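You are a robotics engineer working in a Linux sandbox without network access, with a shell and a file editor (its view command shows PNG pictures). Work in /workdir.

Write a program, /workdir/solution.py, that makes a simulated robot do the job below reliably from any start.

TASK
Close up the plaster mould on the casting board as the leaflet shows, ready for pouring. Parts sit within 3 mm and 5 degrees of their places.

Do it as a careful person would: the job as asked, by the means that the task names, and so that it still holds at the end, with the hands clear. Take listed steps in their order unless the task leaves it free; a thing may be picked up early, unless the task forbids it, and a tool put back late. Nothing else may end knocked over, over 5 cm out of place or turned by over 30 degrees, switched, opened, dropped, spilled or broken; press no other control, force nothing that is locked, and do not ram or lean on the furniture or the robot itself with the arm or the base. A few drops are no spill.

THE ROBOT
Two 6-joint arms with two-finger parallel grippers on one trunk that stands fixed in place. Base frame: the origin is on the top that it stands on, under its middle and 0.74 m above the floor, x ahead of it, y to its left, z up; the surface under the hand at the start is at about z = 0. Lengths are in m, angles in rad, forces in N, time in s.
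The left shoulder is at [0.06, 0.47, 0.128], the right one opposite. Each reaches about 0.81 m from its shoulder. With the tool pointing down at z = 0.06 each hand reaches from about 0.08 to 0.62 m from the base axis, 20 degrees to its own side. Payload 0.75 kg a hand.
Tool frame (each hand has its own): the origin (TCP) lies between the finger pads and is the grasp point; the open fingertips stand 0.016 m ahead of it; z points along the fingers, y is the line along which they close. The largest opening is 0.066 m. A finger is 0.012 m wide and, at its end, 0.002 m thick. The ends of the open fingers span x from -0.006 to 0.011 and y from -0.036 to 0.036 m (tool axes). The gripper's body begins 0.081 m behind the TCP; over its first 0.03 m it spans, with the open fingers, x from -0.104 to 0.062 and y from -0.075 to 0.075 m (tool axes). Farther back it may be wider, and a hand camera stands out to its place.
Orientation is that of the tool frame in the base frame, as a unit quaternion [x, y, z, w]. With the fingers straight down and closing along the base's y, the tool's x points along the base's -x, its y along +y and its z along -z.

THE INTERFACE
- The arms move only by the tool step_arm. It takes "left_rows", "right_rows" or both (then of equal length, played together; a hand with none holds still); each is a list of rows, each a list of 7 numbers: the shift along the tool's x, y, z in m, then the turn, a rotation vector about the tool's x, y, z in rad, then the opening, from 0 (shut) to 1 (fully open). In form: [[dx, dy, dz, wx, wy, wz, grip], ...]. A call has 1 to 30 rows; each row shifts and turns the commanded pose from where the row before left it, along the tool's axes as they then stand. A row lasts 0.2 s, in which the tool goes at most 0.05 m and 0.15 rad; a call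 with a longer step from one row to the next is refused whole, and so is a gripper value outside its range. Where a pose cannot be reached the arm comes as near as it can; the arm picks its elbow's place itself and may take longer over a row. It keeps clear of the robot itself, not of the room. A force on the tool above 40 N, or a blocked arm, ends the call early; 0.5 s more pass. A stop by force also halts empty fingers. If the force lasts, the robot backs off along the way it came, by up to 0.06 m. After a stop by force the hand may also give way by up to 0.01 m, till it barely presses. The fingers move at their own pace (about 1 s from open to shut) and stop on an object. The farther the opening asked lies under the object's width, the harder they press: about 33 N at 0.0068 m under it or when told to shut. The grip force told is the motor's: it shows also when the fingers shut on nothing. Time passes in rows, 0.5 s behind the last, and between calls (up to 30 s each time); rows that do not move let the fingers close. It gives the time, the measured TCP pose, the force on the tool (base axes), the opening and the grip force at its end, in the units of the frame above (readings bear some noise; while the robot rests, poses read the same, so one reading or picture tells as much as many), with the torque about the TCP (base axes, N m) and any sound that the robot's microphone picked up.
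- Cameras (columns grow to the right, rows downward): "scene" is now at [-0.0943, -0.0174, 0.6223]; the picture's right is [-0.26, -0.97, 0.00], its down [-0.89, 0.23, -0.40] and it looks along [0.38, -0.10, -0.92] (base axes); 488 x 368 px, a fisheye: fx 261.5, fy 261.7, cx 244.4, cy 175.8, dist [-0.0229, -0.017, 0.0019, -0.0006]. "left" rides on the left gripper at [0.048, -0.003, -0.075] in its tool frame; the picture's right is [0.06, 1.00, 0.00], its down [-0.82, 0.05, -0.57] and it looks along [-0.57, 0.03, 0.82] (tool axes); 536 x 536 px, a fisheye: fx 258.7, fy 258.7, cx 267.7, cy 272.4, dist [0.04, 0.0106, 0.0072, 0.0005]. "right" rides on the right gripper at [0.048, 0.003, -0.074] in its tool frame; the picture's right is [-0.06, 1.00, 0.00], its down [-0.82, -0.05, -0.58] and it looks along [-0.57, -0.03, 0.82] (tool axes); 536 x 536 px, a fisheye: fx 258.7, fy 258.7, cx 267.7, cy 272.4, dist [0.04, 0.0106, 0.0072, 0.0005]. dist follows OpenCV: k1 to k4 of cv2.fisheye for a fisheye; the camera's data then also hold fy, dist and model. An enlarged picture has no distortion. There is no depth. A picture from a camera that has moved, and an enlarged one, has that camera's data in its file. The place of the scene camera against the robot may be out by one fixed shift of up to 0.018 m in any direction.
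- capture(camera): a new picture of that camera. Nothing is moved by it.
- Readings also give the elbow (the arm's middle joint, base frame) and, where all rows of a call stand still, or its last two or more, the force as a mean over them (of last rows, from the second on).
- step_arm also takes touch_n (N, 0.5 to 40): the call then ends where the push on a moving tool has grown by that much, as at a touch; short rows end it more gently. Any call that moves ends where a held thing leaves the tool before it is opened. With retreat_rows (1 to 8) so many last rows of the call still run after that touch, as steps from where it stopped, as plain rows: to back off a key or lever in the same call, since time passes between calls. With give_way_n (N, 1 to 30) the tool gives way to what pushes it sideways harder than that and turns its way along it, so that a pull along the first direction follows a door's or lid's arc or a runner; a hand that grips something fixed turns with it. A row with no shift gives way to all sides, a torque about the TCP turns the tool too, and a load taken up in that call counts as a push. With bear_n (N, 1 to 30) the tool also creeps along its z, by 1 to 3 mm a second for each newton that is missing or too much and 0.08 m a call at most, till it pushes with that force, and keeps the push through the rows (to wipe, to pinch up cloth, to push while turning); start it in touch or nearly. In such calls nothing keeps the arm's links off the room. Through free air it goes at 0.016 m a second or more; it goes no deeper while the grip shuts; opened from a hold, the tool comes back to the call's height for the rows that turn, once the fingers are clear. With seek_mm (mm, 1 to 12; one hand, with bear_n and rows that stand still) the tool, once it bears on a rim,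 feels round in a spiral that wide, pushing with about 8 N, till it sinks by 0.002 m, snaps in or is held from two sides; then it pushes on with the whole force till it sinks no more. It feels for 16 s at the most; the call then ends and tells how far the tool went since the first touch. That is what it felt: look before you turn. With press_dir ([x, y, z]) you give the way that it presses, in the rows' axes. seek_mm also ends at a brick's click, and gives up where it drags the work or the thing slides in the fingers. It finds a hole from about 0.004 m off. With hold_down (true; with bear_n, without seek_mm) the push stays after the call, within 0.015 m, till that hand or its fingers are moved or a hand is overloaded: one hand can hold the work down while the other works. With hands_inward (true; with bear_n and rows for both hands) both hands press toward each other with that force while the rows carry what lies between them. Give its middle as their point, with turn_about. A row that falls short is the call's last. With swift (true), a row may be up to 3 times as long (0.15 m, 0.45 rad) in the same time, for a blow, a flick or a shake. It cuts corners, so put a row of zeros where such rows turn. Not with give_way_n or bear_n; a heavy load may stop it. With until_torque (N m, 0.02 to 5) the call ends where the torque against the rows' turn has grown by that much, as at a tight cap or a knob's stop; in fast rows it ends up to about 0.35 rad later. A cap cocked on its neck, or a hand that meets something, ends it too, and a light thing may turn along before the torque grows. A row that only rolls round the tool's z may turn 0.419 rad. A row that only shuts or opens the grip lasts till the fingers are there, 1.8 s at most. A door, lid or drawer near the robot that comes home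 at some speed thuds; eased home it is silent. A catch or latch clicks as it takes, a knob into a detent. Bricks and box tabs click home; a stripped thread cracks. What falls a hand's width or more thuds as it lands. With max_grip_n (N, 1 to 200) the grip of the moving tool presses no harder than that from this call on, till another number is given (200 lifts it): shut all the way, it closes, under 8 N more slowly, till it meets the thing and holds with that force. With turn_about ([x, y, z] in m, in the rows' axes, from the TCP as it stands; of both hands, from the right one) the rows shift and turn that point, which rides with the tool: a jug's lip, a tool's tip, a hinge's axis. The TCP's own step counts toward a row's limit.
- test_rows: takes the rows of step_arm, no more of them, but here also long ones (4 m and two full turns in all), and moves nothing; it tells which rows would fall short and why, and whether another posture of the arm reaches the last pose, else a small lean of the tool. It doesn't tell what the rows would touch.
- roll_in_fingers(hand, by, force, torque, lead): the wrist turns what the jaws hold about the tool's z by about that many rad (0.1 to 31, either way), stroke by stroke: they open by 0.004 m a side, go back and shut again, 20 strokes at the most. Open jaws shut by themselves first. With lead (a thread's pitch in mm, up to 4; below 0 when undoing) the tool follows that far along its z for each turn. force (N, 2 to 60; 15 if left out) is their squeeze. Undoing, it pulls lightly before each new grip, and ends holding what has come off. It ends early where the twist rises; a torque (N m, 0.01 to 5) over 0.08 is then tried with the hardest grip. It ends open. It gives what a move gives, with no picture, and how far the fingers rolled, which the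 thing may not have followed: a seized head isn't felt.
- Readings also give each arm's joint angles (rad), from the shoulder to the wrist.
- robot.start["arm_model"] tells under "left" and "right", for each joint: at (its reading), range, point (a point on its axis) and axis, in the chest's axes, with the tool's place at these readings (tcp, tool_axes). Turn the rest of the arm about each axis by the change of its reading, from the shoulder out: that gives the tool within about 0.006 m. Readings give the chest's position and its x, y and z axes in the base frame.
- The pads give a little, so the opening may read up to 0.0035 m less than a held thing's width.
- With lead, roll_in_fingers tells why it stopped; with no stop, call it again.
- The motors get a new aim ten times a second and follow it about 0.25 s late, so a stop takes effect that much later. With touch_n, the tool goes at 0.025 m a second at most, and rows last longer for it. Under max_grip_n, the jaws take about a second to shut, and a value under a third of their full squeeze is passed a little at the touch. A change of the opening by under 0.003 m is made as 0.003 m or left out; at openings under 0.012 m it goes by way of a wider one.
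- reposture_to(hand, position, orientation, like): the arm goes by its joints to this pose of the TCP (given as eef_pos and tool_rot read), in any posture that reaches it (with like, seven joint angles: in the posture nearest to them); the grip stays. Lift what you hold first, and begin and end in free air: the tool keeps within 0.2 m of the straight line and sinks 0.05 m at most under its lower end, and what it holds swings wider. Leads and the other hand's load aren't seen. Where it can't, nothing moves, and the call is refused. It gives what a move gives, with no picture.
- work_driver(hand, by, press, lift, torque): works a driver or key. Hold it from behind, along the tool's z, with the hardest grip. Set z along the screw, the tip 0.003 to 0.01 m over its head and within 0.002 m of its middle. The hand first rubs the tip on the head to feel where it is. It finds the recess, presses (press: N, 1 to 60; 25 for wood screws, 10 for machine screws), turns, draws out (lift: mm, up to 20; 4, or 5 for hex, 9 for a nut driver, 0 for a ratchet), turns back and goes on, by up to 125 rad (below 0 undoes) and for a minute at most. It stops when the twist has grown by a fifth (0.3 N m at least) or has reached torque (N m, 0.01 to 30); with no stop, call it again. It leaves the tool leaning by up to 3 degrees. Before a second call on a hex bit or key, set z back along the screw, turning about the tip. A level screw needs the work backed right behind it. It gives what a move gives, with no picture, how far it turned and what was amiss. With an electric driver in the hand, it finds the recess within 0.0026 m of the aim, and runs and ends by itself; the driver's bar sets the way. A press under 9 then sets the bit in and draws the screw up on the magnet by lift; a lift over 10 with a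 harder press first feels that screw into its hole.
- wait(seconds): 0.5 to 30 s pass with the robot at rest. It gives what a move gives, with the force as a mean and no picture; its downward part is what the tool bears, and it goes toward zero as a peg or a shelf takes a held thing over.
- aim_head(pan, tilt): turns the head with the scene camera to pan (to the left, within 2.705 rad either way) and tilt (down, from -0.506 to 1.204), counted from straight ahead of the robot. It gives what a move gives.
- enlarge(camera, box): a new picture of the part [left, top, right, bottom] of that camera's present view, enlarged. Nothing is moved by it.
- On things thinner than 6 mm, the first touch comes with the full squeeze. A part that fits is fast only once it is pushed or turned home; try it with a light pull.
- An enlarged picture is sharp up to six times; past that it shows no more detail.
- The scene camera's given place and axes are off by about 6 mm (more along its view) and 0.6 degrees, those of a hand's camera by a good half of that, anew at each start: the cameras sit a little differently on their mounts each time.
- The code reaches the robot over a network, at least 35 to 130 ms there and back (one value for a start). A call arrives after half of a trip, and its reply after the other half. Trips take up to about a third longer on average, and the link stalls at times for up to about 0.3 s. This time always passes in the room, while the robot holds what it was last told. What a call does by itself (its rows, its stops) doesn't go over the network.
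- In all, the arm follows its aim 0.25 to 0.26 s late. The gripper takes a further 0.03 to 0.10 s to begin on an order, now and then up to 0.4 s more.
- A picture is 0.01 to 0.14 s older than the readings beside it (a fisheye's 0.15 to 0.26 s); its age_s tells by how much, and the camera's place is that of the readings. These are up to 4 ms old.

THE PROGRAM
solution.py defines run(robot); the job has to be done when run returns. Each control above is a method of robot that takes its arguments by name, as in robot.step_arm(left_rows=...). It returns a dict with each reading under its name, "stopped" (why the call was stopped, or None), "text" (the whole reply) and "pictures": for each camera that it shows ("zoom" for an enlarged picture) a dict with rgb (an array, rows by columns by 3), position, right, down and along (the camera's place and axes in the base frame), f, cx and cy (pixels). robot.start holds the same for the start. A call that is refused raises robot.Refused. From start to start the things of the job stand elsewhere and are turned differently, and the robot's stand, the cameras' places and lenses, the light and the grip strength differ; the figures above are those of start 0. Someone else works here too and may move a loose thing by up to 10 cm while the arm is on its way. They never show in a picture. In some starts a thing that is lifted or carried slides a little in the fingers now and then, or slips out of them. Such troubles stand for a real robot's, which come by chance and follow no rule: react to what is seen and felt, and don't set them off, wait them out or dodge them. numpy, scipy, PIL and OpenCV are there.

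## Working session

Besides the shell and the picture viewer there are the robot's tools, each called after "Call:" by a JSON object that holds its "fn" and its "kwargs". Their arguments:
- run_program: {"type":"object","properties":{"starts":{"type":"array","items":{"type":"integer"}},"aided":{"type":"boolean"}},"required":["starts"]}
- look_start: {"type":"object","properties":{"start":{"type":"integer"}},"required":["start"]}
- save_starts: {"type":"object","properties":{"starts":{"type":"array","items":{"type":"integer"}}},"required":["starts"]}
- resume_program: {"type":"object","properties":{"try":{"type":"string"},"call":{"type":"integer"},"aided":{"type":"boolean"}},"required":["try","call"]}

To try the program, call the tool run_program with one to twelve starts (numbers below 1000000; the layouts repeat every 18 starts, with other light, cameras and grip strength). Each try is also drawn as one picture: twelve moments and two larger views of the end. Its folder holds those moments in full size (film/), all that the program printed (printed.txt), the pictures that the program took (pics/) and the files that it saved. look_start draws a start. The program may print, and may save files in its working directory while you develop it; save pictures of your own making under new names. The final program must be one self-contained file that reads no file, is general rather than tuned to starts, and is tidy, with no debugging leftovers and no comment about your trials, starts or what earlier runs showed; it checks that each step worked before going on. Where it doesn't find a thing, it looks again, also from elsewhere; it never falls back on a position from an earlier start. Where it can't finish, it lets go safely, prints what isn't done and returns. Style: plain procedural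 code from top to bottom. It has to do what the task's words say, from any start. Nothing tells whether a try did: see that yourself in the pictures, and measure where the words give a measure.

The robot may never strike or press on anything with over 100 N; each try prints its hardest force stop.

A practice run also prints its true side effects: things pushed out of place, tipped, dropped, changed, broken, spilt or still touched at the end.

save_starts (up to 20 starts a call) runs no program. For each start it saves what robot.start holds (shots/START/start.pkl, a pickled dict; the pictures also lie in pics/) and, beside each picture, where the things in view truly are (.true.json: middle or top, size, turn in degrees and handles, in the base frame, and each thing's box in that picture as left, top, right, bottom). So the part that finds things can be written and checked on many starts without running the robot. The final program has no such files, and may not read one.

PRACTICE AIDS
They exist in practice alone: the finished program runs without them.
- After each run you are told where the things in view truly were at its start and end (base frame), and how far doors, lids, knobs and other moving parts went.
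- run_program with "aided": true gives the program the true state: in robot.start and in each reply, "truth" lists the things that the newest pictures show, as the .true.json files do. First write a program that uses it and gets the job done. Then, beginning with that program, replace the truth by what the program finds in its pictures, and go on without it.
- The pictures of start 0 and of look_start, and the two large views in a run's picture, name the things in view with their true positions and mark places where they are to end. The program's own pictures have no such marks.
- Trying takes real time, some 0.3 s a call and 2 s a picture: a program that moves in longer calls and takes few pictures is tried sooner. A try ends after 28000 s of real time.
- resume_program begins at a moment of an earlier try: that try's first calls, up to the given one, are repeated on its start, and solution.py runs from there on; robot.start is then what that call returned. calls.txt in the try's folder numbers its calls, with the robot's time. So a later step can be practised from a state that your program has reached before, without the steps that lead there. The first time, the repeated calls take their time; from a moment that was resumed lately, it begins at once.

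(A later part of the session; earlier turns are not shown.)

```bash
cd /workdir && cat src/20_vision.py src/30_kin.py
```

```text
# ---------------------------------------------------------------- pictures

def ramp(x, zero, one):
    return np.clip((x - zero) / (one - zero), 0, 1)


def make_view(picture):
    """A picture with its lens and the place of its camera as the robot reads it."""
    U, _, V = np.linalg.svd(np.array([picture["right"], picture["down"], picture["along"]], float).T)
    read = pose(picture["position"])
    read[:3, :3] = U @ V
    rgb = cv2.GaussianBlur(np.asarray(picture["rgb"], np.float32), (0, 0), 0.8)
    return SimpleNamespace(rgb=rgb, read=read, place=read, dist=picture.get("dist"), maps={},
                           focal=np.array([picture["f"], picture.get("fy", picture["f"])]),
                           centre=np.array([picture["cx"], picture["cy"]]), cast=np.zeros(2))


def tints(rgb):
    logs = np.log(rgb + 6)
    return logs[..., 0] - logs[..., 1], logs[..., 2] - logs[..., 1]


def colour_cast(view):
    """How far the blue of the table is tinted in this camera."""
    u, v = tints(view.rgb[::4, ::4].reshape(-1, 3))
    table = (v - u > 0.16) & (v > 0.03) & (view.rgb[::4, ::4, 2].ravel() > 65)
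    if table.sum() < 200:
        return np.zeros(2)
    return np.clip([np.median(u[table]) + 0.27, np.median(v[table]) - 0.19], -0.15, 0.15)


def colour_map(view, colour):
    """How much each pixel looks like this material, from 0 to 1."""
    if colour not in view.maps:
        u, v = tints(view.rgb)
        u, v, bright = u - view.cast[0], v - view.cast[1], view.rgb.max(axis=2)
        view.maps[colour] = {
            "wood": lambda: ramp(v, -0.18, -0.36) * ramp(u, -0.06, 0.06) * ramp(u, 0.7, 0.55),
            "red": lambda: ramp(u, 0.3, 0.55) * ramp(v, -0.5, -0.35) * ramp(bright, 45, 70),
            "green": lambda: ramp(u, -0.12, -0.3) * ramp(v, -0.02, -0.18),
            "white": lambda: ramp(v - u, 0.24, 0.12) * ramp(v, -0.45, -0.3) * ramp(u, 0.4, 0.25) * ramp(bright, 70, 115),
        }[colour]().astype(np.float32)
    return view.maps[colour]


def project(view, points):
    p = (points - view.place[:3, 3]) @ view.place[:3, :3]
    if view.dist is None:
        scale = 1 / np.maximum(p[..., 2], 1e-3)
    else:
        r = np.hypot(p[..., 0], p[..., 1]) + 1e-9
        angle = np.minimum(np.arctan2(r, p[..., 2]), 1.6)
        scale = angle * np.polyval([*view.dist[::-1], 1], angle ** 2) / r
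    return p[..., :2] * scale[..., None] * view.focal + view.centre


def in_picture(view, pixels):
    height, width = view.rgb.shape[:2]
    inside = (pixels > 3).all(axis=-1) & (pixels < [width - 4, height - 4]).all(axis=-1)
    if view.dist is not None:
        inside &= np.linalg.norm(pixels - view.centre, axis=-1) < 0.53 * width
    return inside


def sample(image, pixels):
    flat = pixels.reshape(-1, 2).astype(np.float32)
    padded = np.resize(flat, (-(-len(flat) // 512), 512, 2))
    values = cv2.remap(image, padded, None, cv2.INTER_LINEAR, borderMode=cv2.BORDER_REPLICATE)
    return values.reshape(-1, *image.shape[2:])[:len(flat)].reshape(*pixels.shape[:-1], *image.shape[2:])


def edge_pixels(view, points, ways):
    """Where edge points show, and the unit vector across the edge there."""
    pixels = project(view, points)
    along = project(view, points + 1e-4 * ways) - pixels
    along /= np.linalg.norm(along, axis=-1, keepdims=True) + 1e-12
    return pixels, along[..., ::-1] * [-1, 1]


def in_sight(points, eye, bodies):
    """Which points no body hides from the eye."""
    seen = np.ones(len(points), bool)
    for shape, T in bodies:
        local = carried(inverse(T), points)
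        ray = carried(inverse(T), eye) - local
        length = np.linalg.norm(ray, axis=1)
        ray /= length[:, None]
        nearest = ((shape.middle - local) * ray).sum(axis=1)
        chord = shape.radius ** 2 - ((shape.middle - local) ** 2).sum(axis=1) + nearest ** 2
        half = np.sqrt(np.maximum(chord, 0))
        first, last = np.maximum(nearest - half, 0.8 * MM), np.minimum(nearest + half, length - 0.008)
        test = np.flatnonzero(seen & (chord > 0) & (last > first))
        far = first[test, None] + (last - first)[test, None] * np.linspace(0, 1, 56) ** 1.5
        seen[test] = shape.off(local[test, None] + far[..., None] * ray[test, None]).min(axis=1) > -0.05 * MM
    return seen


def outline(view, bodies, hiders=()):
    """The edges of the bodies that this view shows: points and their directions."""
    eye, found = view.place[:3, 3], []
    for shape, T in bodies:
        edges, (x, y, _) = [shape.edges], carried(inverse(T), eye)
        for radius, low, high in shape.drums:
            spread = np.arccos(min(1, radius * MM / max(np.hypot(x, y), 1e-6)))
            for a in np.arctan2(y, x) + np.array([spread, -spread]):
                rim = (radius * np.cos(a), radius * np.sin(a))
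                edges.append(line((*rim, low), (*rim, high)))
        edges = np.vstack(edges)
        found.append(np.c_[carried(T, edges[:, :3]), edges[:, 3:] @ T[:3, :3].T])
    edges = np.vstack(found)
    edges = edges[in_picture(view, project(view, edges[:, :3]))]
    return edges[in_sight(edges[:, :3], eye, [*bodies, *hiders])]


def find_edges(view, pixels, across, reach):
    """Offset of the nearest clear edge across each model edge, and how clear it is (0 to 1)."""
    step = max(0.5, reach / 16)
    offsets = np.arange(-reach - 2 * step, reach + 2.01 * step, step)
    track = pixels[:, None] + offsets[:, None] * across[:, None]
    along = across[:, None, ::-1] * [1, -1]
    profile = sum(sample(view.rgb, track + k * along) for k in (-2, 0, 2)) / 3
    slope = np.linalg.norm(profile[:, 2:] - profile[:, :-2], axis=2) / (2 * step)
    inner, offsets = slope[:, 1:-1], offsets[2:-2]
    peaks = (inner >= slope[:, :-2]) & (inner > slope[:, 2:]) & (inner > 2)
    merit = peaks * np.sqrt(np.minimum(inner, 40)) * np.exp(-0.5 * (offsets / (0.6 * reach)) ** 2)
    rows, best = np.arange(len(pixels)), merit.argmax(axis=1)
    a, b, c = (slope[rows, best + k] for k in range(3))
    fine = np.clip(0.5 * (a - c) / (a - 2 * b + c - 1e-9), -1, 1)
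    return offsets[best] + step * fine, np.minimum(b / 12, 1) * (merit[rows, best] > 0)


def fit_edges(views, edges_in, pivot, spread, start=np.zeros(6), reaches=(6, 4, 3, 2.5, 2, 2)):
    """Move a model so that its edges lie on those of the views.

    edges_in(view, motion) gives the model's visible edges; spread is what is expected of each part
    of the step. Gives the motion, the share of edges found and how well the step is known."""
    step, prior = np.array(start, float), np.diag(1 / np.square(spread))
    for turn, reach in enumerate(reaches):
        motion = about_point(step, pivot)
        if turn in (0, len(reaches) // 2):
            models = [edges_in(view, motion) for view in views]
            models = [(carried(inverse(motion), e[:, :3]), e[:, 3:] @ motion[:3, :3]) for e in models]
        known, pull, hits, count = prior.copy(), -prior @ step, 0, 0
        for view, (points, ways) in zip(views, models):
            if not len(points):
                continue
            points = carried(motion, points)
            pixels, across = edge_pixels(view, points, ways @ motion[:3, :3].T)
            offset, clear = find_edges(view, pixels, across, reach)
            rate = np.stack([((project(view, points + 1e-5 * e) - pixels) * across).sum(axis=1) / 1e-5
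                             for e in np.eye(3)], axis=1)
            slack = 0.35 + 0.15 * MM * np.linalg.norm(rate, axis=1)
            weight = clear / (1 + (offset / np.maximum(0.3 * reach, slack)) ** 2) ** 2 / (3 * slack) ** 2
            J = np.c_[rate, np.cross(points - pivot - step[:3], rate)]
            known += J.T @ (J * weight[:, None])
            pull += J.T @ (weight * offset)
            hits += ((np.abs(offset) < 2 * slack) & (clear > 0.25)).sum()
            count += len(points)
        step += np.linalg.solve(known, pull)
    return SimpleNamespace(step=step, motion=about_point(step, pivot), share=hits / max(count, 1), hits=hits,
                           known=known)


def slopes(view, blur):
    if blur not in view.maps:
        soft = cv2.GaussianBlur(view.rgb, (0, 0), blur)
        dx, dy = cv2.Sobel(soft, -1, 1, 0) * blur / 8, cv2.Sobel(soft, -1, 0, 1) * blur / 8
        view.maps[blur] = np.dstack([(dx * dx).sum(axis=2), 2 * (dx * dy).sum(axis=2), (dy * dy).sum(axis=2)])
    return view.maps[blur]


def likeness(view, edges, patches, turns, shifts, blur):
    """For many trial poses at once: how well edges and coloured patches match the view."""
    def place(points):
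        return points @ turns.transpose(0, 2, 1) + shifts[:, None]
    pixels, n = edge_pixels(view, place(edges[:, :3]), edges[:, 3:] @ turns.transpose(0, 2, 1))
    s = sample(slopes(view, blur), pixels)
    across = s[..., 0] * n[..., 0] ** 2 + s[..., 1] * n[..., 0] * n[..., 1] + s[..., 2] * n[..., 1] ** 2
    clear = np.sqrt(np.maximum(across - 2 * (s[..., 0] + s[..., 2] - across), 0))
    merit = (clear / (clear + 10) * in_picture(view, pixels)).mean(axis=1)
    total = max(1, sum(len(points) for _, points in patches))
    for colour, points in patches:
        merit += 0.5 * sample(colour_map(view, colour), project(view, place(points))).sum(axis=1) / total
    return merit


def patches_of(view, bodies, hiders, most=120):
    """Points of the bodies that must show their colour in this view."""
    patches = []
    for shape, T in bodies:
        points = carried(T, shape.skin[:most])
        points = points[in_picture(view, project(view, points))]
        others = [body for body in (*bodies, *hiders) if body[1] is not T]
        points = points[in_sight(points, view.place[:3, 3], others)]
        if len(points):
            patches.append((shape.colour, points))
    return patches


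def colour_share(view, shape, T, hiders):
    """How much of the body shows its own colour."""
    patches = patches_of(view, [(shape, T)], hiders)
    return sample(colour_map(view, shape.colour), project(view, patches[0][1])).mean() if patches else 0


def search_pose(view, edges, patches, pivot, spread, rng):
    """A wide random search for the step that brings a model onto the view."""
    edges = edges[rng.permutation(len(edges))[:200]]
    distance = np.median(np.linalg.norm(edges[:, :3] - view.place[:3, 3], axis=1))
    lever = np.median(np.linalg.norm(edges[:, :3] - pivot, axis=1))
    width = view.focal[0] * max(max(spread[:3]), max(spread[3:]) * lever) / distance
    steps = rng.normal(size=(600, 6)) * spread
    steps[0] = 0
    for scale in (0.5, 0.35, 0.25, 0.18, 0.12, 0.08, 0.05, 0.03):
        blur = min((1, 2, 4, 7), key=lambda b: abs(b - 0.4 * scale * width))
        turns = Rotation.from_rotvec(steps[:, 3:]).as_matrix()
        merit = likeness(view, edges, patches, turns, pivot + steps[:, :3] - turns @ pivot, blur)
        merit -= 0.004 * np.square(steps / spread).sum(axis=1)
        best = steps[np.argsort(-merit)[:16]]
        drift = rng.normal(size=(240, 16)) @ (best - best.mean(axis=0)) / 5
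        steps = np.r_[best, best[rng.integers(16, size=240)] + drift + rng.normal(size=(240, 6)) * spread * scale / 2]
    return best[0]


def locate(views, bodies, hiders, pivot, spread, search=True, tries=1):
    """Fit the bodies, as one rigid group, to the views."""
    def edges_in(view, motion):
        return outline(view, [(shape, motion @ T) for shape, T in bodies], hiders)
    spread = np.array(spread, float)
    best = fit_edges(views, edges_in, pivot, spread)
    edges = outline(views[0], bodies, hiders)
    if search and len(edges) >= 10:
        patches = patches_of(views[0], bodies, hiders)
        for seed in range(tries):
            start = search_pose(views[0], edges, patches, pivot, spread, np.random.default_rng(seed))
            fit = fit_edges(views, edges_in, pivot, spread, start)
            if fit.share > best.share:
                best = fit
    return best



# ---------------------------------------------------------------- arm geometry

UPPER_ARM, FOREARM, HAND = 0.3059, 0.300, 0.1997
ELBOW_SET = np.arctan2(0.06, 0.3)
INWARD_SWING = 1.343            # farther in, the shoulder meets its own stand
FULL_OPENING = 0.066
CHAIN_TO_TOOL = np.array([[0.0, 0, 1], [0, 1, 0], [-1, 0, 0]])
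FINGERS_DOWN = np.diag([-1.0, 1, -1])


def elbow_at(arm, q):
    return arm.shoulder + UPPER_ARM * (about(2, q[..., 0]) @ about(1, q[..., 1] + ELBOW_SET))[..., 2]


def forward(arm, q):
    """The tool's pose at the joint angles q, as the robot reckons it."""
    fore = about(2, q[..., 0]) @ about(1, q[..., 1] + q[..., 2] - np.pi / 2)
    turn = fore @ about(0, q[..., 3]) @ about(1, q[..., 4]) @ about(0, q[..., 5]) @ CHAIN_TO_TOOL
    return joined(turn, elbow_at(arm, q) + FOREARM * fore[..., 0] + HAND * turn[..., 2])


def joints_for(arm, T):
    x, y, z = (T[..., :3, 3] - HAND * T[..., :3, 2] - arm.shoulder).T
    reach = np.sqrt(x * x + y * y + z * z)
    at_shoulder = np.arccos(np.clip((UPPER_ARM ** 2 + reach ** 2 - FOREARM ** 2) / (2 * UPPER_ARM * reach), -1, 1))
    bend = np.arccos(np.clip((reach ** 2 - UPPER_ARM ** 2 - FOREARM ** 2) / (2 * UPPER_ARM * FOREARM), -1, 1))
    q0, q1, q2 = np.arctan2(y, x), np.arctan2(np.hypot(x, y), z) - at_shoulder - ELBOW_SET, bend + ELBOW_SET
    R = about(1, np.pi / 2 - q1 - q2) @ about(2, -q0) @ T[..., :3, :3] @ CHAIN_TO_TOOL.T
    return np.stack([q0, q1, q2, np.arctan2(R[..., 1, 0], -R[..., 2, 0]), np.arccos(np.clip(R[..., 0, 0], -1, 1)),
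                     np.arctan2(R[..., 0, 1], R[..., 0, 2])], axis=-1)


def joint_room(arm, q):
    """Angle left before the nearest joint limit or a stretched joint, scaled to the swing's."""
    inward, q = -arm.side * q[..., 0], q.T
    return np.min([INWARD_SWING - inward, inward + 0.9, (q[1] + 1.7) / 2, (1.15 - q[1]) / 2, (q[2] - 0.6) / 3,
                   (3.0 - q[2]) / 2, (2.6 - abs(q[3])) / 2, (q[4] - 0.25) / 3, (2.15 - q[4]) / 2,
                   (2.95 - abs(q[5])) / 3], axis=0)


# An arm's errors are 18 numbers: the place of its foot, its joints' zeros and the place of its camera.
ERROR_SIZES = np.r_[[12 * MM] * 2, 4 * MM, [0.3 * DEG] * 2, 1 * DEG, [1.5 * DEG] * 3, [3 * DEG] * 3,
                    [3.5 * MM] * 3, [0.4 * DEG] * 3]


def tool_at(arm, q, errors):
    """Where the tool truly is when the joints read q."""
    return about_point(errors[:6], arm.shoulder) @ forward(arm, q + errors[6:12])


def eye_at(arm, q, errors):
    return tool_at(arm, q, errors) @ moved(arm.mount, errors[12:])


def joints_at(arm, T):
    """What the joints read when the tool truly is at T."""
    return joints_for(arm, inverse(about_point(arm.errors[:6], arm.shoulder)) @ T) - arm.errors[6:12]


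def tool_of(arm):
    return tool_at(arm, arm.q, arm.errors)
```

```bash
cd /workdir && cat src/40_move.py src/50_look.py
```

```text
# ---------------------------------------------------------------- moving an arm

PLAY = np.array([5.5, 12, 3, 4, 2, 6]) * 1e-3       # how far an aim must lead before friction lets the joint follow
JITTER = np.array([1.2, 1.5, 1.8, 3, 4, 4]) * 1e-3  # joint errors too small to be worth turning back for
GAIN = 0.4


def take_readings(arm, reply):
    angles = np.array(reply[arm.name + "_joint angles"])[[0, 1, 3, 4, 5, 6]]
    arm.q = angles * [-arm.side, 1, 1, -arm.side, 1, -arm.side]
    arm.width = reply[arm.name + "_width"]


def make_arm(start, name, side):
    shoulder = np.add(start["arm_model"][name]["point"][1], start["chest position"])
    arm = SimpleNamespace(name=name, side=side, shoulder=shoulder, errors=np.zeros(18),
                          sag=np.zeros(6), slack=np.zeros(6), held=None, grip=None, cast=np.zeros(2), parked=False)
    take_readings(arm, start)
    arm.aim, arm.opening = arm.q, min(arm.width, FULL_OPENING)
    arm.mount = inverse(forward(arm, arm.q)) @ make_view(start["pictures"][name]).read
    return arm


def send(cell, arm, rows):
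    for first in range(0, len(rows), 30):
        steps = [[*map(float, row), arm.opening / FULL_OPENING] for row in rows[first:first + 30]]
        reply = cell.robot.step_arm(**{arm.name + "_rows": steps})
        take_readings(arm, reply)
        if arm.held:
            cell.things[arm.held] = tool_of(arm) @ arm.grip
        if reply["stopped"] or "out of reach" in reply["text"]:
            arm.aim, arm.sag, arm.slack = arm.q, np.zeros(6), np.zeros(6)
            note("HALT", reply["stopped"], [l for l in reply["text"].split("\n") if "reach" in l or "stopped" in l])  #DEV
            raise Setback(f"the {arm.name} arm was stopped: {reply['stopped'] or 'out of reach'}")


def follow(cell, arm, poses, free=True):
    """Send the tool through these true poses, one row each. In free air, learn from where it ends."""
    aims, start, last = [arm.aim], arm.q, arm.q
    for q in joints_at(arm, poses):
        moving = np.abs(q - last) > JITTER
        arm.slack, last = np.where(moving, np.sign(q - last) * PLAY, arm.slack), np.where(moving, q, last)
        aims.append(q + arm.sag + arm.slack)
    arm.aim, arm.parked = aims[-1], False
    aims = forward(arm, np.array(aims))
    send(cell, arm, gap(np.eye(4), inverse(aims[:-1]) @ aims[1:]))
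    trace(arm, start, q)  #DEV
    if free:
        stuck, far = np.abs(arm.q - start) < 5e-4, np.abs(arm.q - start).max() > 0.08
        arm.sag = arm.sag + (q - arm.q) * np.where(far | stuck & (np.abs(q - arm.q) > JITTER), 1, GAIN)


def go_straight(cell, arm, T, stride=0.012, free=True):
    step = gap(tool_of(arm), T)
    n = 1 + int(max(norm(step[:3]) / stride, norm(step[3:]) / 0.07))
    follow(cell, arm, moved(tool_of(arm), np.outer(np.arange(1, n + 1) / n, step)), free)


def settle(cell, arm, T, within=MM, tries=8):
    """Go to T through free air, correcting until the readings agree with it."""
    for _ in range(tries):
        miss = gap(tool_of(arm), T)
        if abs(miss[2]) < 1.5 * within and norm(miss[:2]) < within and norm(miss[3:]) < 10 * within:
            break
        go_straight(cell, arm, T)
    note("settled", _, fmt(gap(tool_of(arm), T)))  #DEV


def set_opening(cell, arm, opening):
    if opening != arm.opening:
        arm.opening = opening
        send(cell, arm, np.zeros((2, 6)))


# ---------------------------------------------------------------- keeping clear

def clearances(cell, arm, poses, opening, spare=(), grip=None):
    """Room round the hand, the forearm and a held part at each tool pose: to firm things, to all others."""
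    balls = hand_points(opening)
    balls[:, 3] += 0.05 * (0.016 - balls[:, 2])
    if grip is not None:
        load = carried(grip, shape_of(arm.held).skin[:150])
        balls = np.vstack([balls, np.c_[load, np.full(len(load), MM)]])
    points = balls[:, :3] @ poses[:, :3, :3].transpose(0, 2, 1) + poses[:, None, :3, 3]
    wrists = backed(poses, HAND)[:, None, :3, 3]
    forearms = wrists + (elbow_at(arm, joints_for(arm, poses))[:, None] - wrists) * np.linspace(0.1, 0.6, 5)[:, None]
    points, radii = np.hstack([points, forearms]), np.r_[balls[:, 3], [0.045] * 5]
    firm, loose = (points[..., 2] - radii).min(axis=1), np.full(len(poses), 0.1)
    for name, T in cell.things.items():
        if name in spare or name == arm.held:
            continue
        shape = shape_of(name)
        near = norm(points - carried(T, shape.middle)) < shape.radius + radii + 0.05
        room = np.full(near.shape, 0.1)
        room[near] = shape.off(carried(inverse(T), points[near])) - np.broadcast_to(radii, near.shape)[near]
        if name == "board" or name in cell.seated:
            firm = np.minimum(firm, room.min(axis=1))
        else:
            loose = np.minimum(loose, room.min(axis=1))
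    return firm, loose


def station(arm, T):
    """A tool pose as wrist place, yaw and lean: lines between such keep a held part upright and in reach."""
    q, turn = joints_for(arm, T), T[:3, :3] @ FINGERS_DOWN
    yaw = q[0] - q[5] + wrapped(yaw_of(turn) - q[0] + q[5])
    lean = Rotation.from_matrix(about(2, -yaw) @ turn).as_rotvec()
    return np.r_[backed(T, HAND)[:3, 3], yaw, lean[:2]]


def poses_at(stations):
    leans = Rotation.from_rotvec(np.c_[stations[:, 4:], np.zeros(len(stations))]).as_matrix()
    return backed(joined(about(2, stations[:, 3]) @ leans @ FINGERS_DOWN, stations[:, :3]), -HAND)


def leg(a, b, stride):
    """Tool poses along the line between two stations."""
    change = b - a
    n = 1 + int(max((norm(change[:3]) + HAND * norm(change[4:])) / stride, norm(change[3:]) / (4 * stride)))
    return poses_at(a + np.outer(np.arange(1, n + 1) / n, change))


def routes(a, b, low):
    """Ways from station a to b, the short ones first; with a load (low) also the low ones."""
    rng, found = np.random.default_rng(0), [[a, b]]
    tops = poses_at(np.array([a, b]))[:, 2, 3]
    for k in range(400):
        height, share = rng.uniform(tops.min(), max(0.24, tops.max())), rng.uniform(0.15, 0.85)
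        first, last = (np.r_[c[:2], c[2] + max(height - top, 0), c[3:]] for c, top in zip((a, b), tops))
        middle = first + np.r_[[share] * 3, [rng.uniform(0, 1)] * 3] * (last - first)
        middle[:2] += rng.normal(size=2) * 0.07
        first, last = (c + rng.choice([0, 0, 0.5]) * (middle - c) * [1, 1, 0, 1, 1, 1] for c in (first, last))
        found.append([a, first, last, b] if k < 30 else [a, first, middle, last, b])

    def cost(route):
        way = poses_at(np.array(route))[:, :3, 3]
        heights = (way[1:, 2] + way[:-1, 2]) / 2
        return norm(np.diff(way, axis=0)) @ (1 + low * 25 * heights) + 0.02 * len(route)
    return sorted(found, key=cost)


def travel(cell, arm, T, margin=0.016):
    """Go to T by a way that keeps clear of everything known."""
    def room(poses):
        return np.minimum(*clearances(cell, arm, poses, max(arm.width, arm.opening), grip=arm.grip))
    ends = np.array([tool_of(arm), T])
    at_ends, reach = room(ends), min(0.025, joint_room(arm, joints_at(arm, ends)).min() - 0.005)
    best, least = None, np.inf
    for route in routes(station(arm, ends[0]), station(arm, T), arm.held is not None):
        poses = np.vstack([leg(a, b, 0.012) for a, b in zip(route, route[1:])])
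        if joint_room(arm, joints_at(arm, poses)).min() < reach:
            continue
        allowed = at_ends - MM + 0.2 * norm(poses[:, None, :3, 3] - ends[:, :3, 3])
        lack = (np.minimum(allowed.min(axis=1), margin) - room(poses)).max()
        if lack < least:
            best, least = route, lack
        if lack <= 0:
            break
    note("travel", arm.name, None if best is None else len(best), round(least * 1000, 1), (at_ends * 1000).round(1))  #DEV
    if least > 0.4 * margin:
        raise Setback(f"no clear way for the {arm.name} arm")
    for a, b in zip(best, best[1:]):
        if norm(b - a) > MM:
            follow(cell, arm, leg(station(arm, tool_of(arm)), b, 0.015 if arm.held else 0.022))


def parking_place(arm):
    return joined(FINGERS_DOWN, (0.29, 0.47 * arm.side, 0.25))


def park(cell, arm):
    if not arm.parked:
        travel(cell, arm, parking_place(arm))
        arm.parked = True


# ---------------------------------------------------------------- the head camera

LEVEL = np.array([1, 1, 0.3, 0.3, 0.3, 1])       # what a thing that stands on the table is free to do


def bodies_of(cell, names):
    return [(shape_of(name), cell.things[name]) for name in names]


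def others_of(cell, names):
    return bodies_of(cell, [name for name in cell.things if name not in (*names, "stand", "leaflet")])


def overview(cell):
    view = make_view(cell.robot.capture(camera="scene")["pictures"]["scene"])
    view.place, view.cast = cell.head_error @ view.read, colour_cast(view)
    return view


def close_up(cell, whole, spot, reach):
    """An enlarged view of the table round this spot."""
    pixels = project(whole, spot + reach * np.r_[whole.place[:3, :2].T, -whole.place[:3, :2].T])
    box = np.clip([pixels.min(axis=0), pixels.max(axis=0)], 0, whole.rgb.shape[1::-1])
    view = make_view(cell.robot.enlarge(camera="scene", box=[int(b) for b in box.ravel()])["pictures"]["zoom"])
    view.place, view.cast = cell.head_error @ view.read, whole.cast
    return view


def blobs(cell, whole, colour):
    """Middles of the patches of this colour on the table that no known thing accounts for, large ones first."""
    step = 3 * MM
    table = np.dstack([*np.mgrid[-0.1:0.6:step, -0.58:0.58:step]])
    table = np.dstack([table, np.full(table.shape[:2], 0.015)])
    free = colour_map(whole, colour).copy()
    for name, T in cell.things.items():
        if name != "stand" and (name == "leaflet" or colour == "white" and shape_of(name).colour in ("white", "wood")):
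            pixels = project(whole, carried(T, shape_of(name).edges[:, :3])).astype(np.int32)
            cv2.fillConvexPoly(free, cv2.convexHull(pixels), 0)
    mask = cv2.morphologyEx((sample(free, project(whole, table)) > 0.5).astype(np.uint8), cv2.MORPH_OPEN, np.ones((2, 2)))
    _, _, sizes, middles = cv2.connectedComponentsWithStats(mask)
    return [table[round(middles[k, 1]), round(middles[k, 0])] for k in 1 + np.argsort(-sizes[1:, 4])
            if sizes[k, 4] * step ** 2 > 7e-4]


def best_stance(view, shape, spot, reach, hiders):
    """The upright pose near the spot in which the shape looks most like the view."""
    shifts = np.c_[np.mgrid[-1:1:17j, -1:1:17j].reshape(2, -1).T * reach, np.zeros(17 * 17)]
    turns, best, most = np.tile(np.eye(3), (len(shifts), 1, 1)), None, -1
    for yaw in shape.yaws:
        T = upright(*spot[:2], 0, yaw) @ pose(-shape.middle * [1, 1, 0])
        edges = outline(view, [(shape, T)], hiders)
        if len(edges) >= 10:
            patches = [(shape.colour, carried(T, shape.skin[:60]))]
            merit = likeness(view, edges[::1 + len(edges) // 100], patches, turns, shifts, 4)
            if merit.max() > most:
                best, most = pose(shifts[merit.argmax()]) @ T, merit.max()
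    return best


def recognise(cell, view, name, spot, reach, freedom=LEVEL):
    """Pose of the named thing near the spot, and how well it explains the view (0 to 1)."""
    shape, hiders = shape_of(name), others_of(cell, [name])
    T = best_stance(view, shape, spot, reach, hiders)
    if T is None:
        return None, 0
    spread = np.r_[[reach / 8] * 2, 0.012, [0.6 * DEG] * 2, 1e-5 if shape.round else 5 * DEG] * freedom
    fit = locate([view], [(shape, T)], hiders, carried(T, shape.middle), spread)
    T = fit.motion @ T
    note("recognise", name, T[:2, 3], round(fit.share, 2), round(colour_share(view, shape, T, hiders), 2))  #DEV
    return T, fit.share * min(1, colour_share(view, shape, T, hiders) / 0.6)


def find_board(cell):
    """Find the board, and take the head camera's height and tilt from how it looks."""
    whole = overview(cell)
    for spot in blobs(cell, whole, "wood")[:3]:
        T, merit = recognise(cell, close_up(cell, whole, spot, 0.16), "board", spot, 0.04, np.ones(6))
        if merit > 0.6:
            cell.things["board"] = upright(*T[:2, 3], 0, yaw_of(T))
            cell.head_error = cell.things["board"] @ inverse(T) @ cell.head_error
            return


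def find_leaflet(cell):
    whole = overview(cell)
    for spot in blobs(cell, whole, "white")[:2]:
        T, merit = recognise(cell, whole, "leaflet", spot, 0.12, np.ones(6))
        if merit > 0.3:
            cell.things["leaflet"] = upright(*T[:2, 3], 0, yaw_of(T))
            return


def find_things(cell, names):
    """Look over the table for those of the named things whose place is not known."""
    whole, refused = overview(cell), []
    for colour in ("red", "green", "white"):
        while True:
            missing = [name for name in names if name not in cell.things and shape_of(name).colour == colour]
            spots = [s for s in blobs(cell, whole, colour) if all(norm(s - other) > 0.015 for other in refused)]
            if not missing or not spots:
                break
            view = close_up(cell, whole, spots[0], 0.1)
            kinds = {name.split()[-1]: name for name in reversed(missing)}
            found = {name: recognise(cell, view, name, spots[0], 0.036) for name in kinds.values()}
            name = max(found, key=lambda name: found[name][1])
            if found[name][1] > 0.6:
                T = found[name][0]
                cell.things[name] = upright(*T[:2, 3], 0, yaw_of(T))
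            else:
                refused.append(spots[0])


# ---------------------------------------------------------------- the hand cameras

def look(cell, arm):
    take_readings(arm, cell.robot.wait(seconds=0.5))
    view = make_view(cell.robot.capture(camera=arm.name)["pictures"][arm.name])
    view.place, view.cast = eye_at(arm, arm.q, arm.errors), arm.cast
    view.fingers = (finger_shape(arm.width), tool_of(arm))
    if arm.held:
        cell.things[arm.held] = tool_of(arm) @ arm.grip
    return view


def sight(cell, view, names, shift, turn, pivot=None, tries=1):
    """Fit the named things to a hand's view as one group, allowing about this much shift and turn."""
    bodies = bodies_of(cell, names)
    pivot = carried(bodies[0][1], bodies[0][0].middle) if pivot is None else pivot
    spread = np.r_[np.ones(3) * shift, np.ones(3) * turn]
    if len(names) == 1 and bodies[0][0].round:
        spread[5] = 1e-5
    fit = locate([view], bodies, [*others_of(cell, names), view.fingers], pivot, spread, tries=tries)
    show(cell, view, names, fit)  #DEV
    return fit


def sight_fingertips(cell, arm, opening):
    """Where the camera sits on the hand, from how the fingertips look, and the weights of that sighting."""
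    set_opening(cell, arm, opening)
    arm.cast = colour_cast(look(cell, arm))
    view = make_view(cell.robot.enlarge(camera=arm.name, box=[140, 180, 400, 440])["pictures"]["zoom"])
    view.place = arm.mount
    fit = locate([view], [(fingertip_shape(arm.width), np.eye(4))], [], arm.mount[:3, 3], ERROR_SIZES[12:], tries=4)
    note("fingertips", round(fit.share, 2), fmt(gap(arm.mount, inverse(fit.motion) @ arm.mount)))  #DEV
    return inverse(fit.motion) @ arm.mount, weights_of(fit.known, 0.3 * MM, 0.15 * DEG) * (fit.share > 0.7)


def weights_of(known, shift, turn):
    """Weights for the misfit of a sighting, which is trusted no better than to this shift and turn."""
    return np.linalg.cholesky(inverse(inverse(known) + np.diag([shift ** 2] * 3 + [turn ** 2] * 3))).T


def viewpoints(cell, arm, count):
    """Safe tool poses, as unlike as can be, from which the hand's camera sees the board."""
    rng, board = np.random.default_rng(1), cell.things["board"][:3, 3]
    places = board + rng.uniform((-0.03, -0.03, 0.15), (0.15, 0.3, 0.21), (3000, 3)) * [1, arm.side, 1]
    leans = Rotation.from_rotvec(rng.uniform(-0.5, 0.5, (3000, 3)) * [1, 1, 0]).as_matrix()
    poses = joined(leans @ about(2, rng.uniform(-np.pi, np.pi, 3000)) @ FINGERS_DOWN, places)
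    ray = (inverse(poses @ arm.mount) @ np.r_[board, 1])[:, :3]
    ray /= norm(ray)[:, None]
    poses = poses[(joint_room(arm, joints_for(arm, poses)) > 0.12) & (ray[:, 2] > 0.85) & (ray[:, 1] < 0.05)]
    poses = poses[np.minimum(*clearances(cell, arm, poses, FULL_OPENING)) > 0.045]
    q = joints_for(arm, poses) * [3, 2, 2, 1.5, 1.5, 0.5]
    chosen = [np.argmin(norm(poses[:, :3, 3] - board))]
    while len(chosen) < count:
        chosen.append(np.argmax(norm(q[:, None] - q[chosen]).min(axis=1)))
    return poses[[chosen[0], *sorted(chosen[1:], key=lambda k: q[k, 5])]]


def measure_arm(cell, arm):
    """Work out the arm's errors from how the fingertips and the board look to its camera."""
    mounts = [sight_fingertips(cell, arm, opening) for opening in (FULL_OPENING / 2, FULL_OPENING)]
    angles, eyes, weights = [], [], []

    def misfit(errors):
        seen = np.array(weights) @ gap(np.array(eyes), eye_at(arm, np.array(angles), errors))[..., None]
        on_hand = [weight @ gap(mount, moved(arm.mount, errors[12:])) for mount, weight in mounts]
        return np.concatenate([errors / ERROR_SIZES, *on_hand, seen.ravel()])
    for T in viewpoints(cell, arm, 9):
        travel(cell, arm, T, 0.035)
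        view = look(cell, arm)
        doubt = 1 if len(eyes) < 3 else 0.4
        fit = sight(cell, view, ["board"], 15 * MM * doubt, 3 * DEG * doubt, view.place[:3, 3], tries=3)
        if fit.share > 0.6 and fit.hits > 100:
            angles.append(arm.q)
            eyes.append(inverse(fit.motion) @ view.place)
            weights.append(weights_of(fit.known, 0.4 * MM, 0.12 * DEG))
            arm.errors = least_squares(misfit, arm.errors, x_scale=ERROR_SIZES, loss="soft_l1", f_scale=2).x
    note("errors", arm.name, fmt(arm.errors[:6]), (arm.errors[6:12] / DEG).round(2), fmt(arm.errors[12:]), misfit(arm.errors)[18:].std().round(2))  #DEV
    if len(eyes) < 5:
        raise Setback(f"the {arm.name} hand's camera does not make out the board")
```

```bash
cd /workdir && cat src/60_plan.py src/70_handle.py src/90_run.py; cat hooks.py main_dev.py
```

```text
# ---------------------------------------------------------------- where parts go and how to hold them

BOARD_TOP = 12 * MM
SEAT_HEIGHTS = {"foot": 0, "half": 0, "frame": 41.5, "collar": 71.5, "sieve": 89.5}     # mm over the board's top
SEAT_DEPTHS = {"foot": 9.4, "half": 9.4, "frame": 36.5, "collar": 6.5, "sieve": 8}      # mm that it sinks into its guide
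RUN_IN = 0.03           # a half comes down between the rails this far out, then slides in over the foot piece
STAND_OFF = 0.055


def kind_of(name):
    return name.split()[-1]


def make_holds(opening, families):
    """Tool poses on a part. A family gives the spot pinched, the lowest fingertip's height (mm), the directions
    of closing, the leans about that direction (degrees) and how much it is disliked."""
    poses, costs = [], []
    for (x, y, tip), headings, leans, cost in families:
        for heading in np.array(headings) * DEG:
            for lean in np.array(leans) * DEG:
                turn = about(2, heading) @ about(1, lean) @ FINGERS_DOWN
                pinch = np.array([x, y, tip + 7 * np.cos(lean) + 5.5 * abs(np.sin(lean))])
                poses.append(joined(turn, (pinch - turn @ [2.5, 0, 9]) * MM))
                costs.append(cost + 1.2 * lean ** 2 + 0.1 * (lean < 0))
    return SimpleNamespace(opening=opening * MM, poses=np.array(poses), costs=np.array(costs))


ALL_ROUND, LEANS = range(0, 360, 15), (-52, -45, -37, -28, -18, -9, 0, 9, 18, 28, 37, 45, 52)
HOLDS = {
    "foot": make_holds(66, [((0, 0, 3.5), ALL_ROUND, LEANS, 0)]),
    "collar": make_holds(66, [((0, 0, 10), ALL_ROUND, LEANS, 0)]),
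    "sieve": make_holds(66, [((0, 0, 13), ALL_ROUND, LEANS, 0)]),
    "half": make_holds(52, [((29.5, 0, 60), (90, 270), range(-24, 25, 4), 0),
                            *[((18, y, 52), (90, 270), range(-60, 61, 6), 1) for y in (-35, 35)]]),
    "frame": make_holds(42, [*[((x, 0, 2.5), (0, 180), range(-56, 57, 4), 0) for x in (-61, 61)],
                             *[((0, y, 2.5), (0, 180), LEANS, 0.3) for y in (-49.6, 49.6)],
                             *[((x, y, 2.5), (90, 270), LEANS, 0.5) for x in (-41.6, 41.6) for y in (-28, 28)]]),
}


def seats_for(cell, name):
    """All poses in which the part sits right, on the parts that are already there."""
    kind, board = kind_of(name), cell.things["board"]
    below = {"frame": ("left half", "right half"), "collar": ("left half", "right half"), "sieve": ("collar",)}
    middle = np.mean([cell.things[other][:2, 3] for other in below.get(kind, ("board",))], axis=0)
    yaws = {"left half": [90], "right half": [-90], "frame": [90, -90]}.get(name, ALL_ROUND)
    return upright(*middle, BOARD_TOP + SEAT_HEIGHTS[kind] * MM, yaw_of(board) + np.array(yaws) * DEG)


def way_in(name):
    """From a seat to where the part's way into it begins."""
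    return pose((RUN_IN * (kind_of(name) == "half"), 0, SEAT_DEPTHS[kind_of(name)] * MM))


def merits(cell, arm, name, places, lead=np.eye(4), wanted=True):
    """How good each hold is with the part at each of these places; minus infinity where it cannot be used."""
    holds = HOLDS[kind_of(name)]
    at, over = (T[:, None] @ holds.poses for T in (places, raised(places @ lead, 0.02)))
    stages = np.stack([at, backed(at, STAND_OFF / 2), backed(at, STAND_OFF), over])
    room = joint_room(arm, joints_at(arm, stages.reshape(-1, 4, 4))).reshape(stages.shape[:3]).min(axis=0)
    able, merit = (room > 0.035) & wanted, np.full(room.shape, -np.inf)
    if able.any():
        firm, loose = np.min([clearances(cell, arm, T[able], holds.opening, [name]) for T in stages], axis=0)
        good = np.minimum(room[able] / 0.11, 1) + np.minimum(loose / 0.02, 1)
        merit[able] = np.where((firm > 0.5 * MM) & (loose > 4 * MM), good, -np.inf)
    return merit - holds.costs


def make_move(arm, name, hold, place, merit):
    return SimpleNamespace(arm=arm, name=name, hold=HOLDS[kind_of(name)].poses[hold], place=place, merit=merit)


def direct_move(cell, name):
    """The best way to take the part from where it is to its seat in one go."""
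    seats, moves = seats_for(cell, name), []
    for arm in cell.arms:
        here = merits(cell, arm, name, cell.things[name][None])
        total = here + merits(cell, arm, name, seats, way_in(name), np.isfinite(here))
        seat, hold = np.unravel_index(total.argmax(), total.shape)
        moves.append(make_move(arm, name, hold, seats[seat], total.max()))
    return max(moves, key=lambda move: move.merit)


def free_spots(cell, name):
    """Spots on the table with room for the part whichever way it is turned, the nearest first."""
    shape = shape_of(name)
    spots = np.mgrid[0.1:0.37:0.03, -0.39:0.4:0.03, 0.01:0.011].reshape(3, -1).T
    reach = norm((shape.skin - shape.middle)[:, :2]).max()
    rim = spots[:, None] + np.vstack([arc(r / MM, 0)[:, :3] for r in (reach, reach / 2)])
    room = np.min([shape_of(other).off(carried(inverse(T), rim * [1, 1, 0] + 5 * MM * UP)).min(axis=1)
                   for other, T in cell.things.items() if other != name], axis=0)
    spots = spots[room > 0.004]
    return spots[np.argsort(norm(spots - cell.things[name][:3, 3]))]


def move_aside(cell, name, away_from=None):
    """The best way to put the part elsewhere on the table, where it can be held as its seat needs."""
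    shape, seats = shape_of(name), seats_for(cell, name)
    here = [merits(cell, arm, name, cell.things[name][None]) for arm in cell.arms]
    there = [merits(cell, arm, name, seats, way_in(name)).max(axis=0) for arm in cell.arms]
    spots = [spot for spot in free_spots(cell, name) if away_from is None or norm(spot - away_from) > 0.17]
    best = make_move(None, name, 0, None, -np.inf)
    for count, spot in enumerate(spots):
        if count >= 16 and np.isfinite(best.merit):
            break
        places = upright(*spot[:2], 0, shape.yaws[::2]) @ pose(-shape.middle * [1, 1, 0])
        between = [merits(cell, arm, name, places, wanted=np.isfinite(a) | np.isfinite(b))
                   for arm, a, b in zip(cell.arms, here, there)]
        onward = np.max([m + b for m, b in zip(between, there)], axis=(0, 2))
        for arm, a, m in zip(cell.arms, here, between):
            total = a + m + onward[:, None] - 2 * norm(spot - cell.things[name][:3, 3])
            place, hold = np.unravel_index(total.argmax(), total.shape)
            if total.max() > best.merit:
                best = make_move(arm, name, hold, places[place], total.max())
    return best


# ---------------------------------------------------------------- taking and placing

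def take(cell, arm, name, hold):
    """Pick the part up with this hold, looking at it on the way in."""
    set_opening(cell, arm, HOLDS[kind_of(name)].opening)
    travel(cell, arm, backed(cell.things[name] @ hold, STAND_OFF))
    for back, shift in ((STAND_OFF, 8 * MM), (STAND_OFF / 2, 3 * MM)):
        settle(cell, arm, backed(cell.things[name] @ hold, back), 2 * MM)
        fit = sight(cell, look(cell, arm), [name], [shift, shift, 3 * MM], np.array([0.7, 0.7, 4]) * DEG, tries=2)
        if fit.share < 0.55:
            raise Setback(f"the {name} is not where it was")
        cell.things[name] = fit.motion @ cell.things[name]
        truth_note(cell, name)  #DEV
    settle(cell, arm, backed(cell.things[name] @ hold, STAND_OFF / 2), 1.2 * MM)
    for back in (0.016, 0.006):
        go_straight(cell, arm, backed(cell.things[name] @ hold, back), 0.006)
    settle(cell, arm, cell.things[name] @ hold, MM, 4)
    set_opening(cell, arm, 0)
    note("gripped", name, arm.width, fmt(gap(tool_of(arm), cell.things[name] @ hold)))  #DEV
    if arm.width < 4 * MM:
        raise Setback(f"the fingers shut beside the {name}")
    arm.held, arm.grip = name, inverse(tool_of(arm)) @ cell.things[name]
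    go_straight(cell, arm, raised(tool_of(arm), 0.012), 0.004)
    go_straight(cell, arm, raised(tool_of(arm), 0.012), 0.006)
    sight_load(cell, arm, look(cell, arm))


def sight_load(cell, arm, view):
    """See how the part sits in the fingers now."""
    fit = sight(cell, view, [arm.held], 3 * MM, 3 * DEG, tries=2)
    if fit.share < 0.5:
        raise Setback(f"the {arm.held} has shifted in the fingers")
    cell.things[arm.held] = fit.motion @ cell.things[arm.held]
    arm.grip = inverse(tool_of(arm)) @ cell.things[arm.held]
    truth_note(cell, arm.held)  #DEV


def sight_mould(cell, view):
    """How the board and what is on it seem shifted to this arm."""
    fit = sight(cell, view, ["board", *cell.seated], 2 * MM, 0.4 * DEG, view.fingers[1][:3, 3])
    if fit.share < 0.45:
        raise Setback("the mould does not look as it should")
    return fit.motion


def height_over(cell, name, place):
    return cell.things[name][2, 3] - place[2, 3]


def sink(cell, arm, place):
    """Lower the held part straight down till it stands at this height; tells whether it got there."""
    stalls = 0
    while stalls < 3 and height_over(cell, arm.held, place) > -1.5 * MM:
        before = height_over(cell, arm.held, place)
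        go_straight(cell, arm, raised(tool_of(arm), -np.clip(before / 2, 2 * MM, 6 * MM)), 2 * MM)
        stalls = stalls + 1 if height_over(cell, arm.held, place) > before - 0.7 * MM else 0
        note("sink", fmt(gap(place, cell.things[arm.held])), cell_force(arm))  #DEV
        if stalls >= 2 and before < 1.5 * MM:
            break
    return height_over(cell, arm.held, place) < 2.5 * MM


def let_go(cell, arm):
    name, arm.held, arm.grip = arm.held, None, None
    set_opening(cell, arm, min(arm.width + 0.012, FULL_OPENING))
    set_opening(cell, arm, HOLDS[kind_of(name)].opening)
    go_straight(cell, arm, backed(tool_of(arm), STAND_OFF), 0.006)


def put_on_table(cell, arm, place):
    travel(cell, arm, raised(place, 0.022) @ inverse(arm.grip))
    sight_load(cell, arm, look(cell, arm))
    settle(cell, arm, raised(place, 6 * MM) @ inverse(arm.grip), 2 * MM)
    sink(cell, arm, place)
    let_go(cell, arm)


def line_up(cell, arm, entry):
    """Bring the held part to just over its entry, by sight. Gives the shift that this arm sees there."""
    for height in (0.009, 0.004, 0.003):
        view = look(cell, arm)
        seen = sight_mould(cell, view)
        sight_load(cell, arm, view)
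        miss = gap(cell.things[arm.held], raised(seen @ entry, height))
        note("line up", fmt(miss))  #DEV
        if height < 0.004 and norm(miss[:2]) < MM:
            break
        settle(cell, arm, raised(seen @ entry, height) @ inverse(arm.grip))
    return seen


def put_in_seat(cell, arm, seat):
    name = arm.held
    entry = seat @ way_in(name)
    travel(cell, arm, raised(entry, 0.02) @ inverse(arm.grip))
    seen = line_up(cell, arm, entry)
    for height in (1 * MM, -1 * MM, -3 * MM):
        go_straight(cell, arm, raised(seen @ entry, height) @ inverse(arm.grip), 2 * MM)
        note("enter", fmt(gap(seen @ entry, cell.things[name])), cell_force(arm))  #DEV
    if kind_of(name) == "half":
        for out in np.r_[RUN_IN, np.arange(RUN_IN, 0, -0.005), 0, 0]:
            go_straight(cell, arm, seen @ seat @ pose((out, 0, 2 * MM)) @ inverse(arm.grip), 3 * MM)
            note("slide", fmt(gap(seen @ seat, cell.things[name])), cell_force(arm))  #DEV
    if not sink(cell, arm, seen @ seat):
        note("BLOCKED")  #DEV
    let_go(cell, arm)


def inspect(cell, arm, names):
    """Measure against the board where these parts truly are."""
    view = look(cell, arm)
    fit = sight(cell, view, ["board"], 2 * MM, 0.4 * DEG, view.fingers[1][:3, 3])
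    view.place, view.fingers = inverse(fit.motion) @ view.place, (view.fingers[0], inverse(fit.motion) @ view.fingers[1])
    for name in names:
        fit = sight(cell, view, [name], 2 * MM, 1.5 * DEG)
        if fit.share > 0.5:
            cell.things[name] = fit.motion @ cell.things[name]
        note("inspect", name, fmt(gap(cell.things["board"], cell.things[name])))  #DEV
        truth_note(cell, name)  #DEV


# ---------------------------------------------------------------- the job

PARTS = ("foot", "left half", "right half", "frame", "collar", "sieve")


def clear_the_view(cell):
    """Take both hands out to their own sides, the outer one first."""
    for arm in sorted(cell.arms, key=lambda arm: -arm.side * tool_of(arm)[1, 3]):
        here = tool_of(arm)
        go_straight(cell, arm, joined(here[:3, :3], (min(here[0, 3], 0.29), here[1, 3], max(here[2, 3], 0.25))), 0.02)
        park(cell, arm)


def prepare(robot):
    cell = SimpleNamespace(robot=robot, things={"stand": np.eye(4)}, seated=[], head_error=np.eye(4),
                           arms=[make_arm(robot.start, "left", 1), make_arm(robot.start, "right", -1)])
    clear_the_view(cell)
    robot.aim_head(pan=0.0, tilt=1.2)
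    robot.wait(seconds=0.5)
    find_board(cell)
    find_leaflet(cell)
    find_things(cell, (*PARTS, "beaker"))
    return cell
# development hooks: logging, overlays, truth
import core, time, pickle, os, cv2, numpy as np
from PIL import Image
from core import *
np.set_printoptions(precision=4,suppress=True,linewidth=200)
S=SimpleNamespace(t=0,n=0,truth={},log=None,pics=0,t0=time.time(),cell=None,saved=[])
def fmt(g): return np.r_[g[:3]/MM,g[3:]/DEG].round(1)
def note(*a):
    if S.log is None: S.log=open('log.txt','w')
    print(f'[{S.n} {S.t:.0f}s {time.time()-S.t0:.0f}]',*a,file=S.log,flush=True)
def draw(view,bodies,hiders=(),col=(255,0,255),im=None):
    im=np.clip(view.rgb,0,255).astype('u1').copy() if im is None else im
    for u in project(view,outline(view,bodies,hiders)[:,:3]): cv2.circle(im,tuple(int(round(a*8)) for a in u),5,col,-1,cv2.LINE_AA,3)
    return im
def show(cell,view,names,fit):
    S.pics+=1
    note('sight',S.pics,names,round(fit.share,2),fit.hits,fmt(fit.step),'col',round(float(colour_share(view,shape_of(names[0]),fit.motion@cell.things[names[0]],[*others_of(cell,names),view.fingers])),2))
    im=draw(view,[(s,fit.motion@T) for s,T in bodies_of(cell,names)],[*others_of(cell,names),view.fingers])
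    cv2.putText(im,f'{S.pics} {names[0]} {fit.share:.2f}',(4,18),0,.6,(255,255,0),2)
    os.makedirs('ov',exist_ok=True); Image.fromarray(im).save(f'ov/{S.pics:03d}.jpg',quality=88)
class Spy:
    def __init__(s,robot): s.r=robot; s.start=robot.start; s.Refused=robot.Refused; s.keep(robot.start)
    def keep(s,r):
        S.t=r.get('time_s',S.t)
        if r.get('truth'): S.truth=r['truth']
        S.last=r
    def __getattr__(s,k):
        f=getattr(s.r,k)
        def g(**kw):
            r=f(**kw); S.n+=1; s.keep(r)
            for l in r.get('text','').split('\n'):
                if any(w in l for w in ('sound','thud','click','heard','crack')): note('SOUND',l)
            return r
        return g
def true_pose(name,near):
    k=name.split()[-1]; best=None
    for t in S.truth:
        if k in t['name'].split():
            T=upright(*t['centre'][:2],t['foot_top_z'][0],t['yaw']*DEG)@pose((-SHAPES[k].middle[0],0,0))
            if k=='leaflet': T=upright(*t['centre'][:2],0,(t['yaw']+90)*DEG)@pose((-.091,0,0))
            if best is None or norm(T[:3,3]-near[:3,3])<norm(best[0][:3,3]-near[:3,3]): best=(T,t['tilt'])
    return best
def truth_note(cell,name):
    b=true_pose(name,cell.things[name])
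    if b: note('truth',name,b[0][:3,3],round(yaw_of(b[0])/DEG),'tilt',b[1],'err',fmt(gap(b[0],cell.things[name])))
core.note=note; core.fmt=fmt; core.show=show; core.truth_note=truth_note
def cell_force(arm): return S.last.get(arm.name+'_ft_force')
core.cell_force=cell_force
def trace(arm,start,goal):
    with open('trace.txt','a') as f: print(S.n,arm.side,int(bool(arm.held)),*np.r_[start,goal,arm.aim,arm.q,arm.slack].round(5),file=f)
core.trace=trace
import sys; sys.path.insert(0,'/workdir')
from hooks import *
def run(robot):
    cell=prepare(Spy(robot))
    print([n for n in (*PARTS,'beaker','leaflet','board') if n not in cell.things],cell.things['board'][:2,3])
    if cell.things['left half'][1,3]<cell.things['right half'][1,3]:
        cell.things['left half'],cell.things['right half']=cell.things['right half'],cell.things['left half']
    for arm in cell.arms:
        measure_arm(cell,arm); park(cell,arm)
    for name in PARTS:
      for attempt in range(3):
        m=direct_move(cell,name); direct=np.isfinite(m.merit)
        if not direct: m=move_aside(cell,name)
        note('PLAN',name,direct,m.arm.name,m.merit,fmt(gap(pose(turn=(np.pi,0,0)),m.hold)),m.place[:2,3])
        for a in cell.arms:
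            if a is not m.arm: park(cell,a)
        try:
            take(cell,m.arm,name,m.hold)
        except Setback as e:
            note('SETBACK',e); print(e)
            if m.arm.held: return
            park(cell,m.arm); del cell.things[name]; find_things(cell,[name]); continue
        if not direct:
            put_on_table(cell,m.arm,m.place); continue
        put_in_seat(cell,m.arm,m.place); cell.seated.append(name); inspect(cell,m.arm,cell.seated[::-1]); break
    for a in cell.arms: park(cell,a)
```

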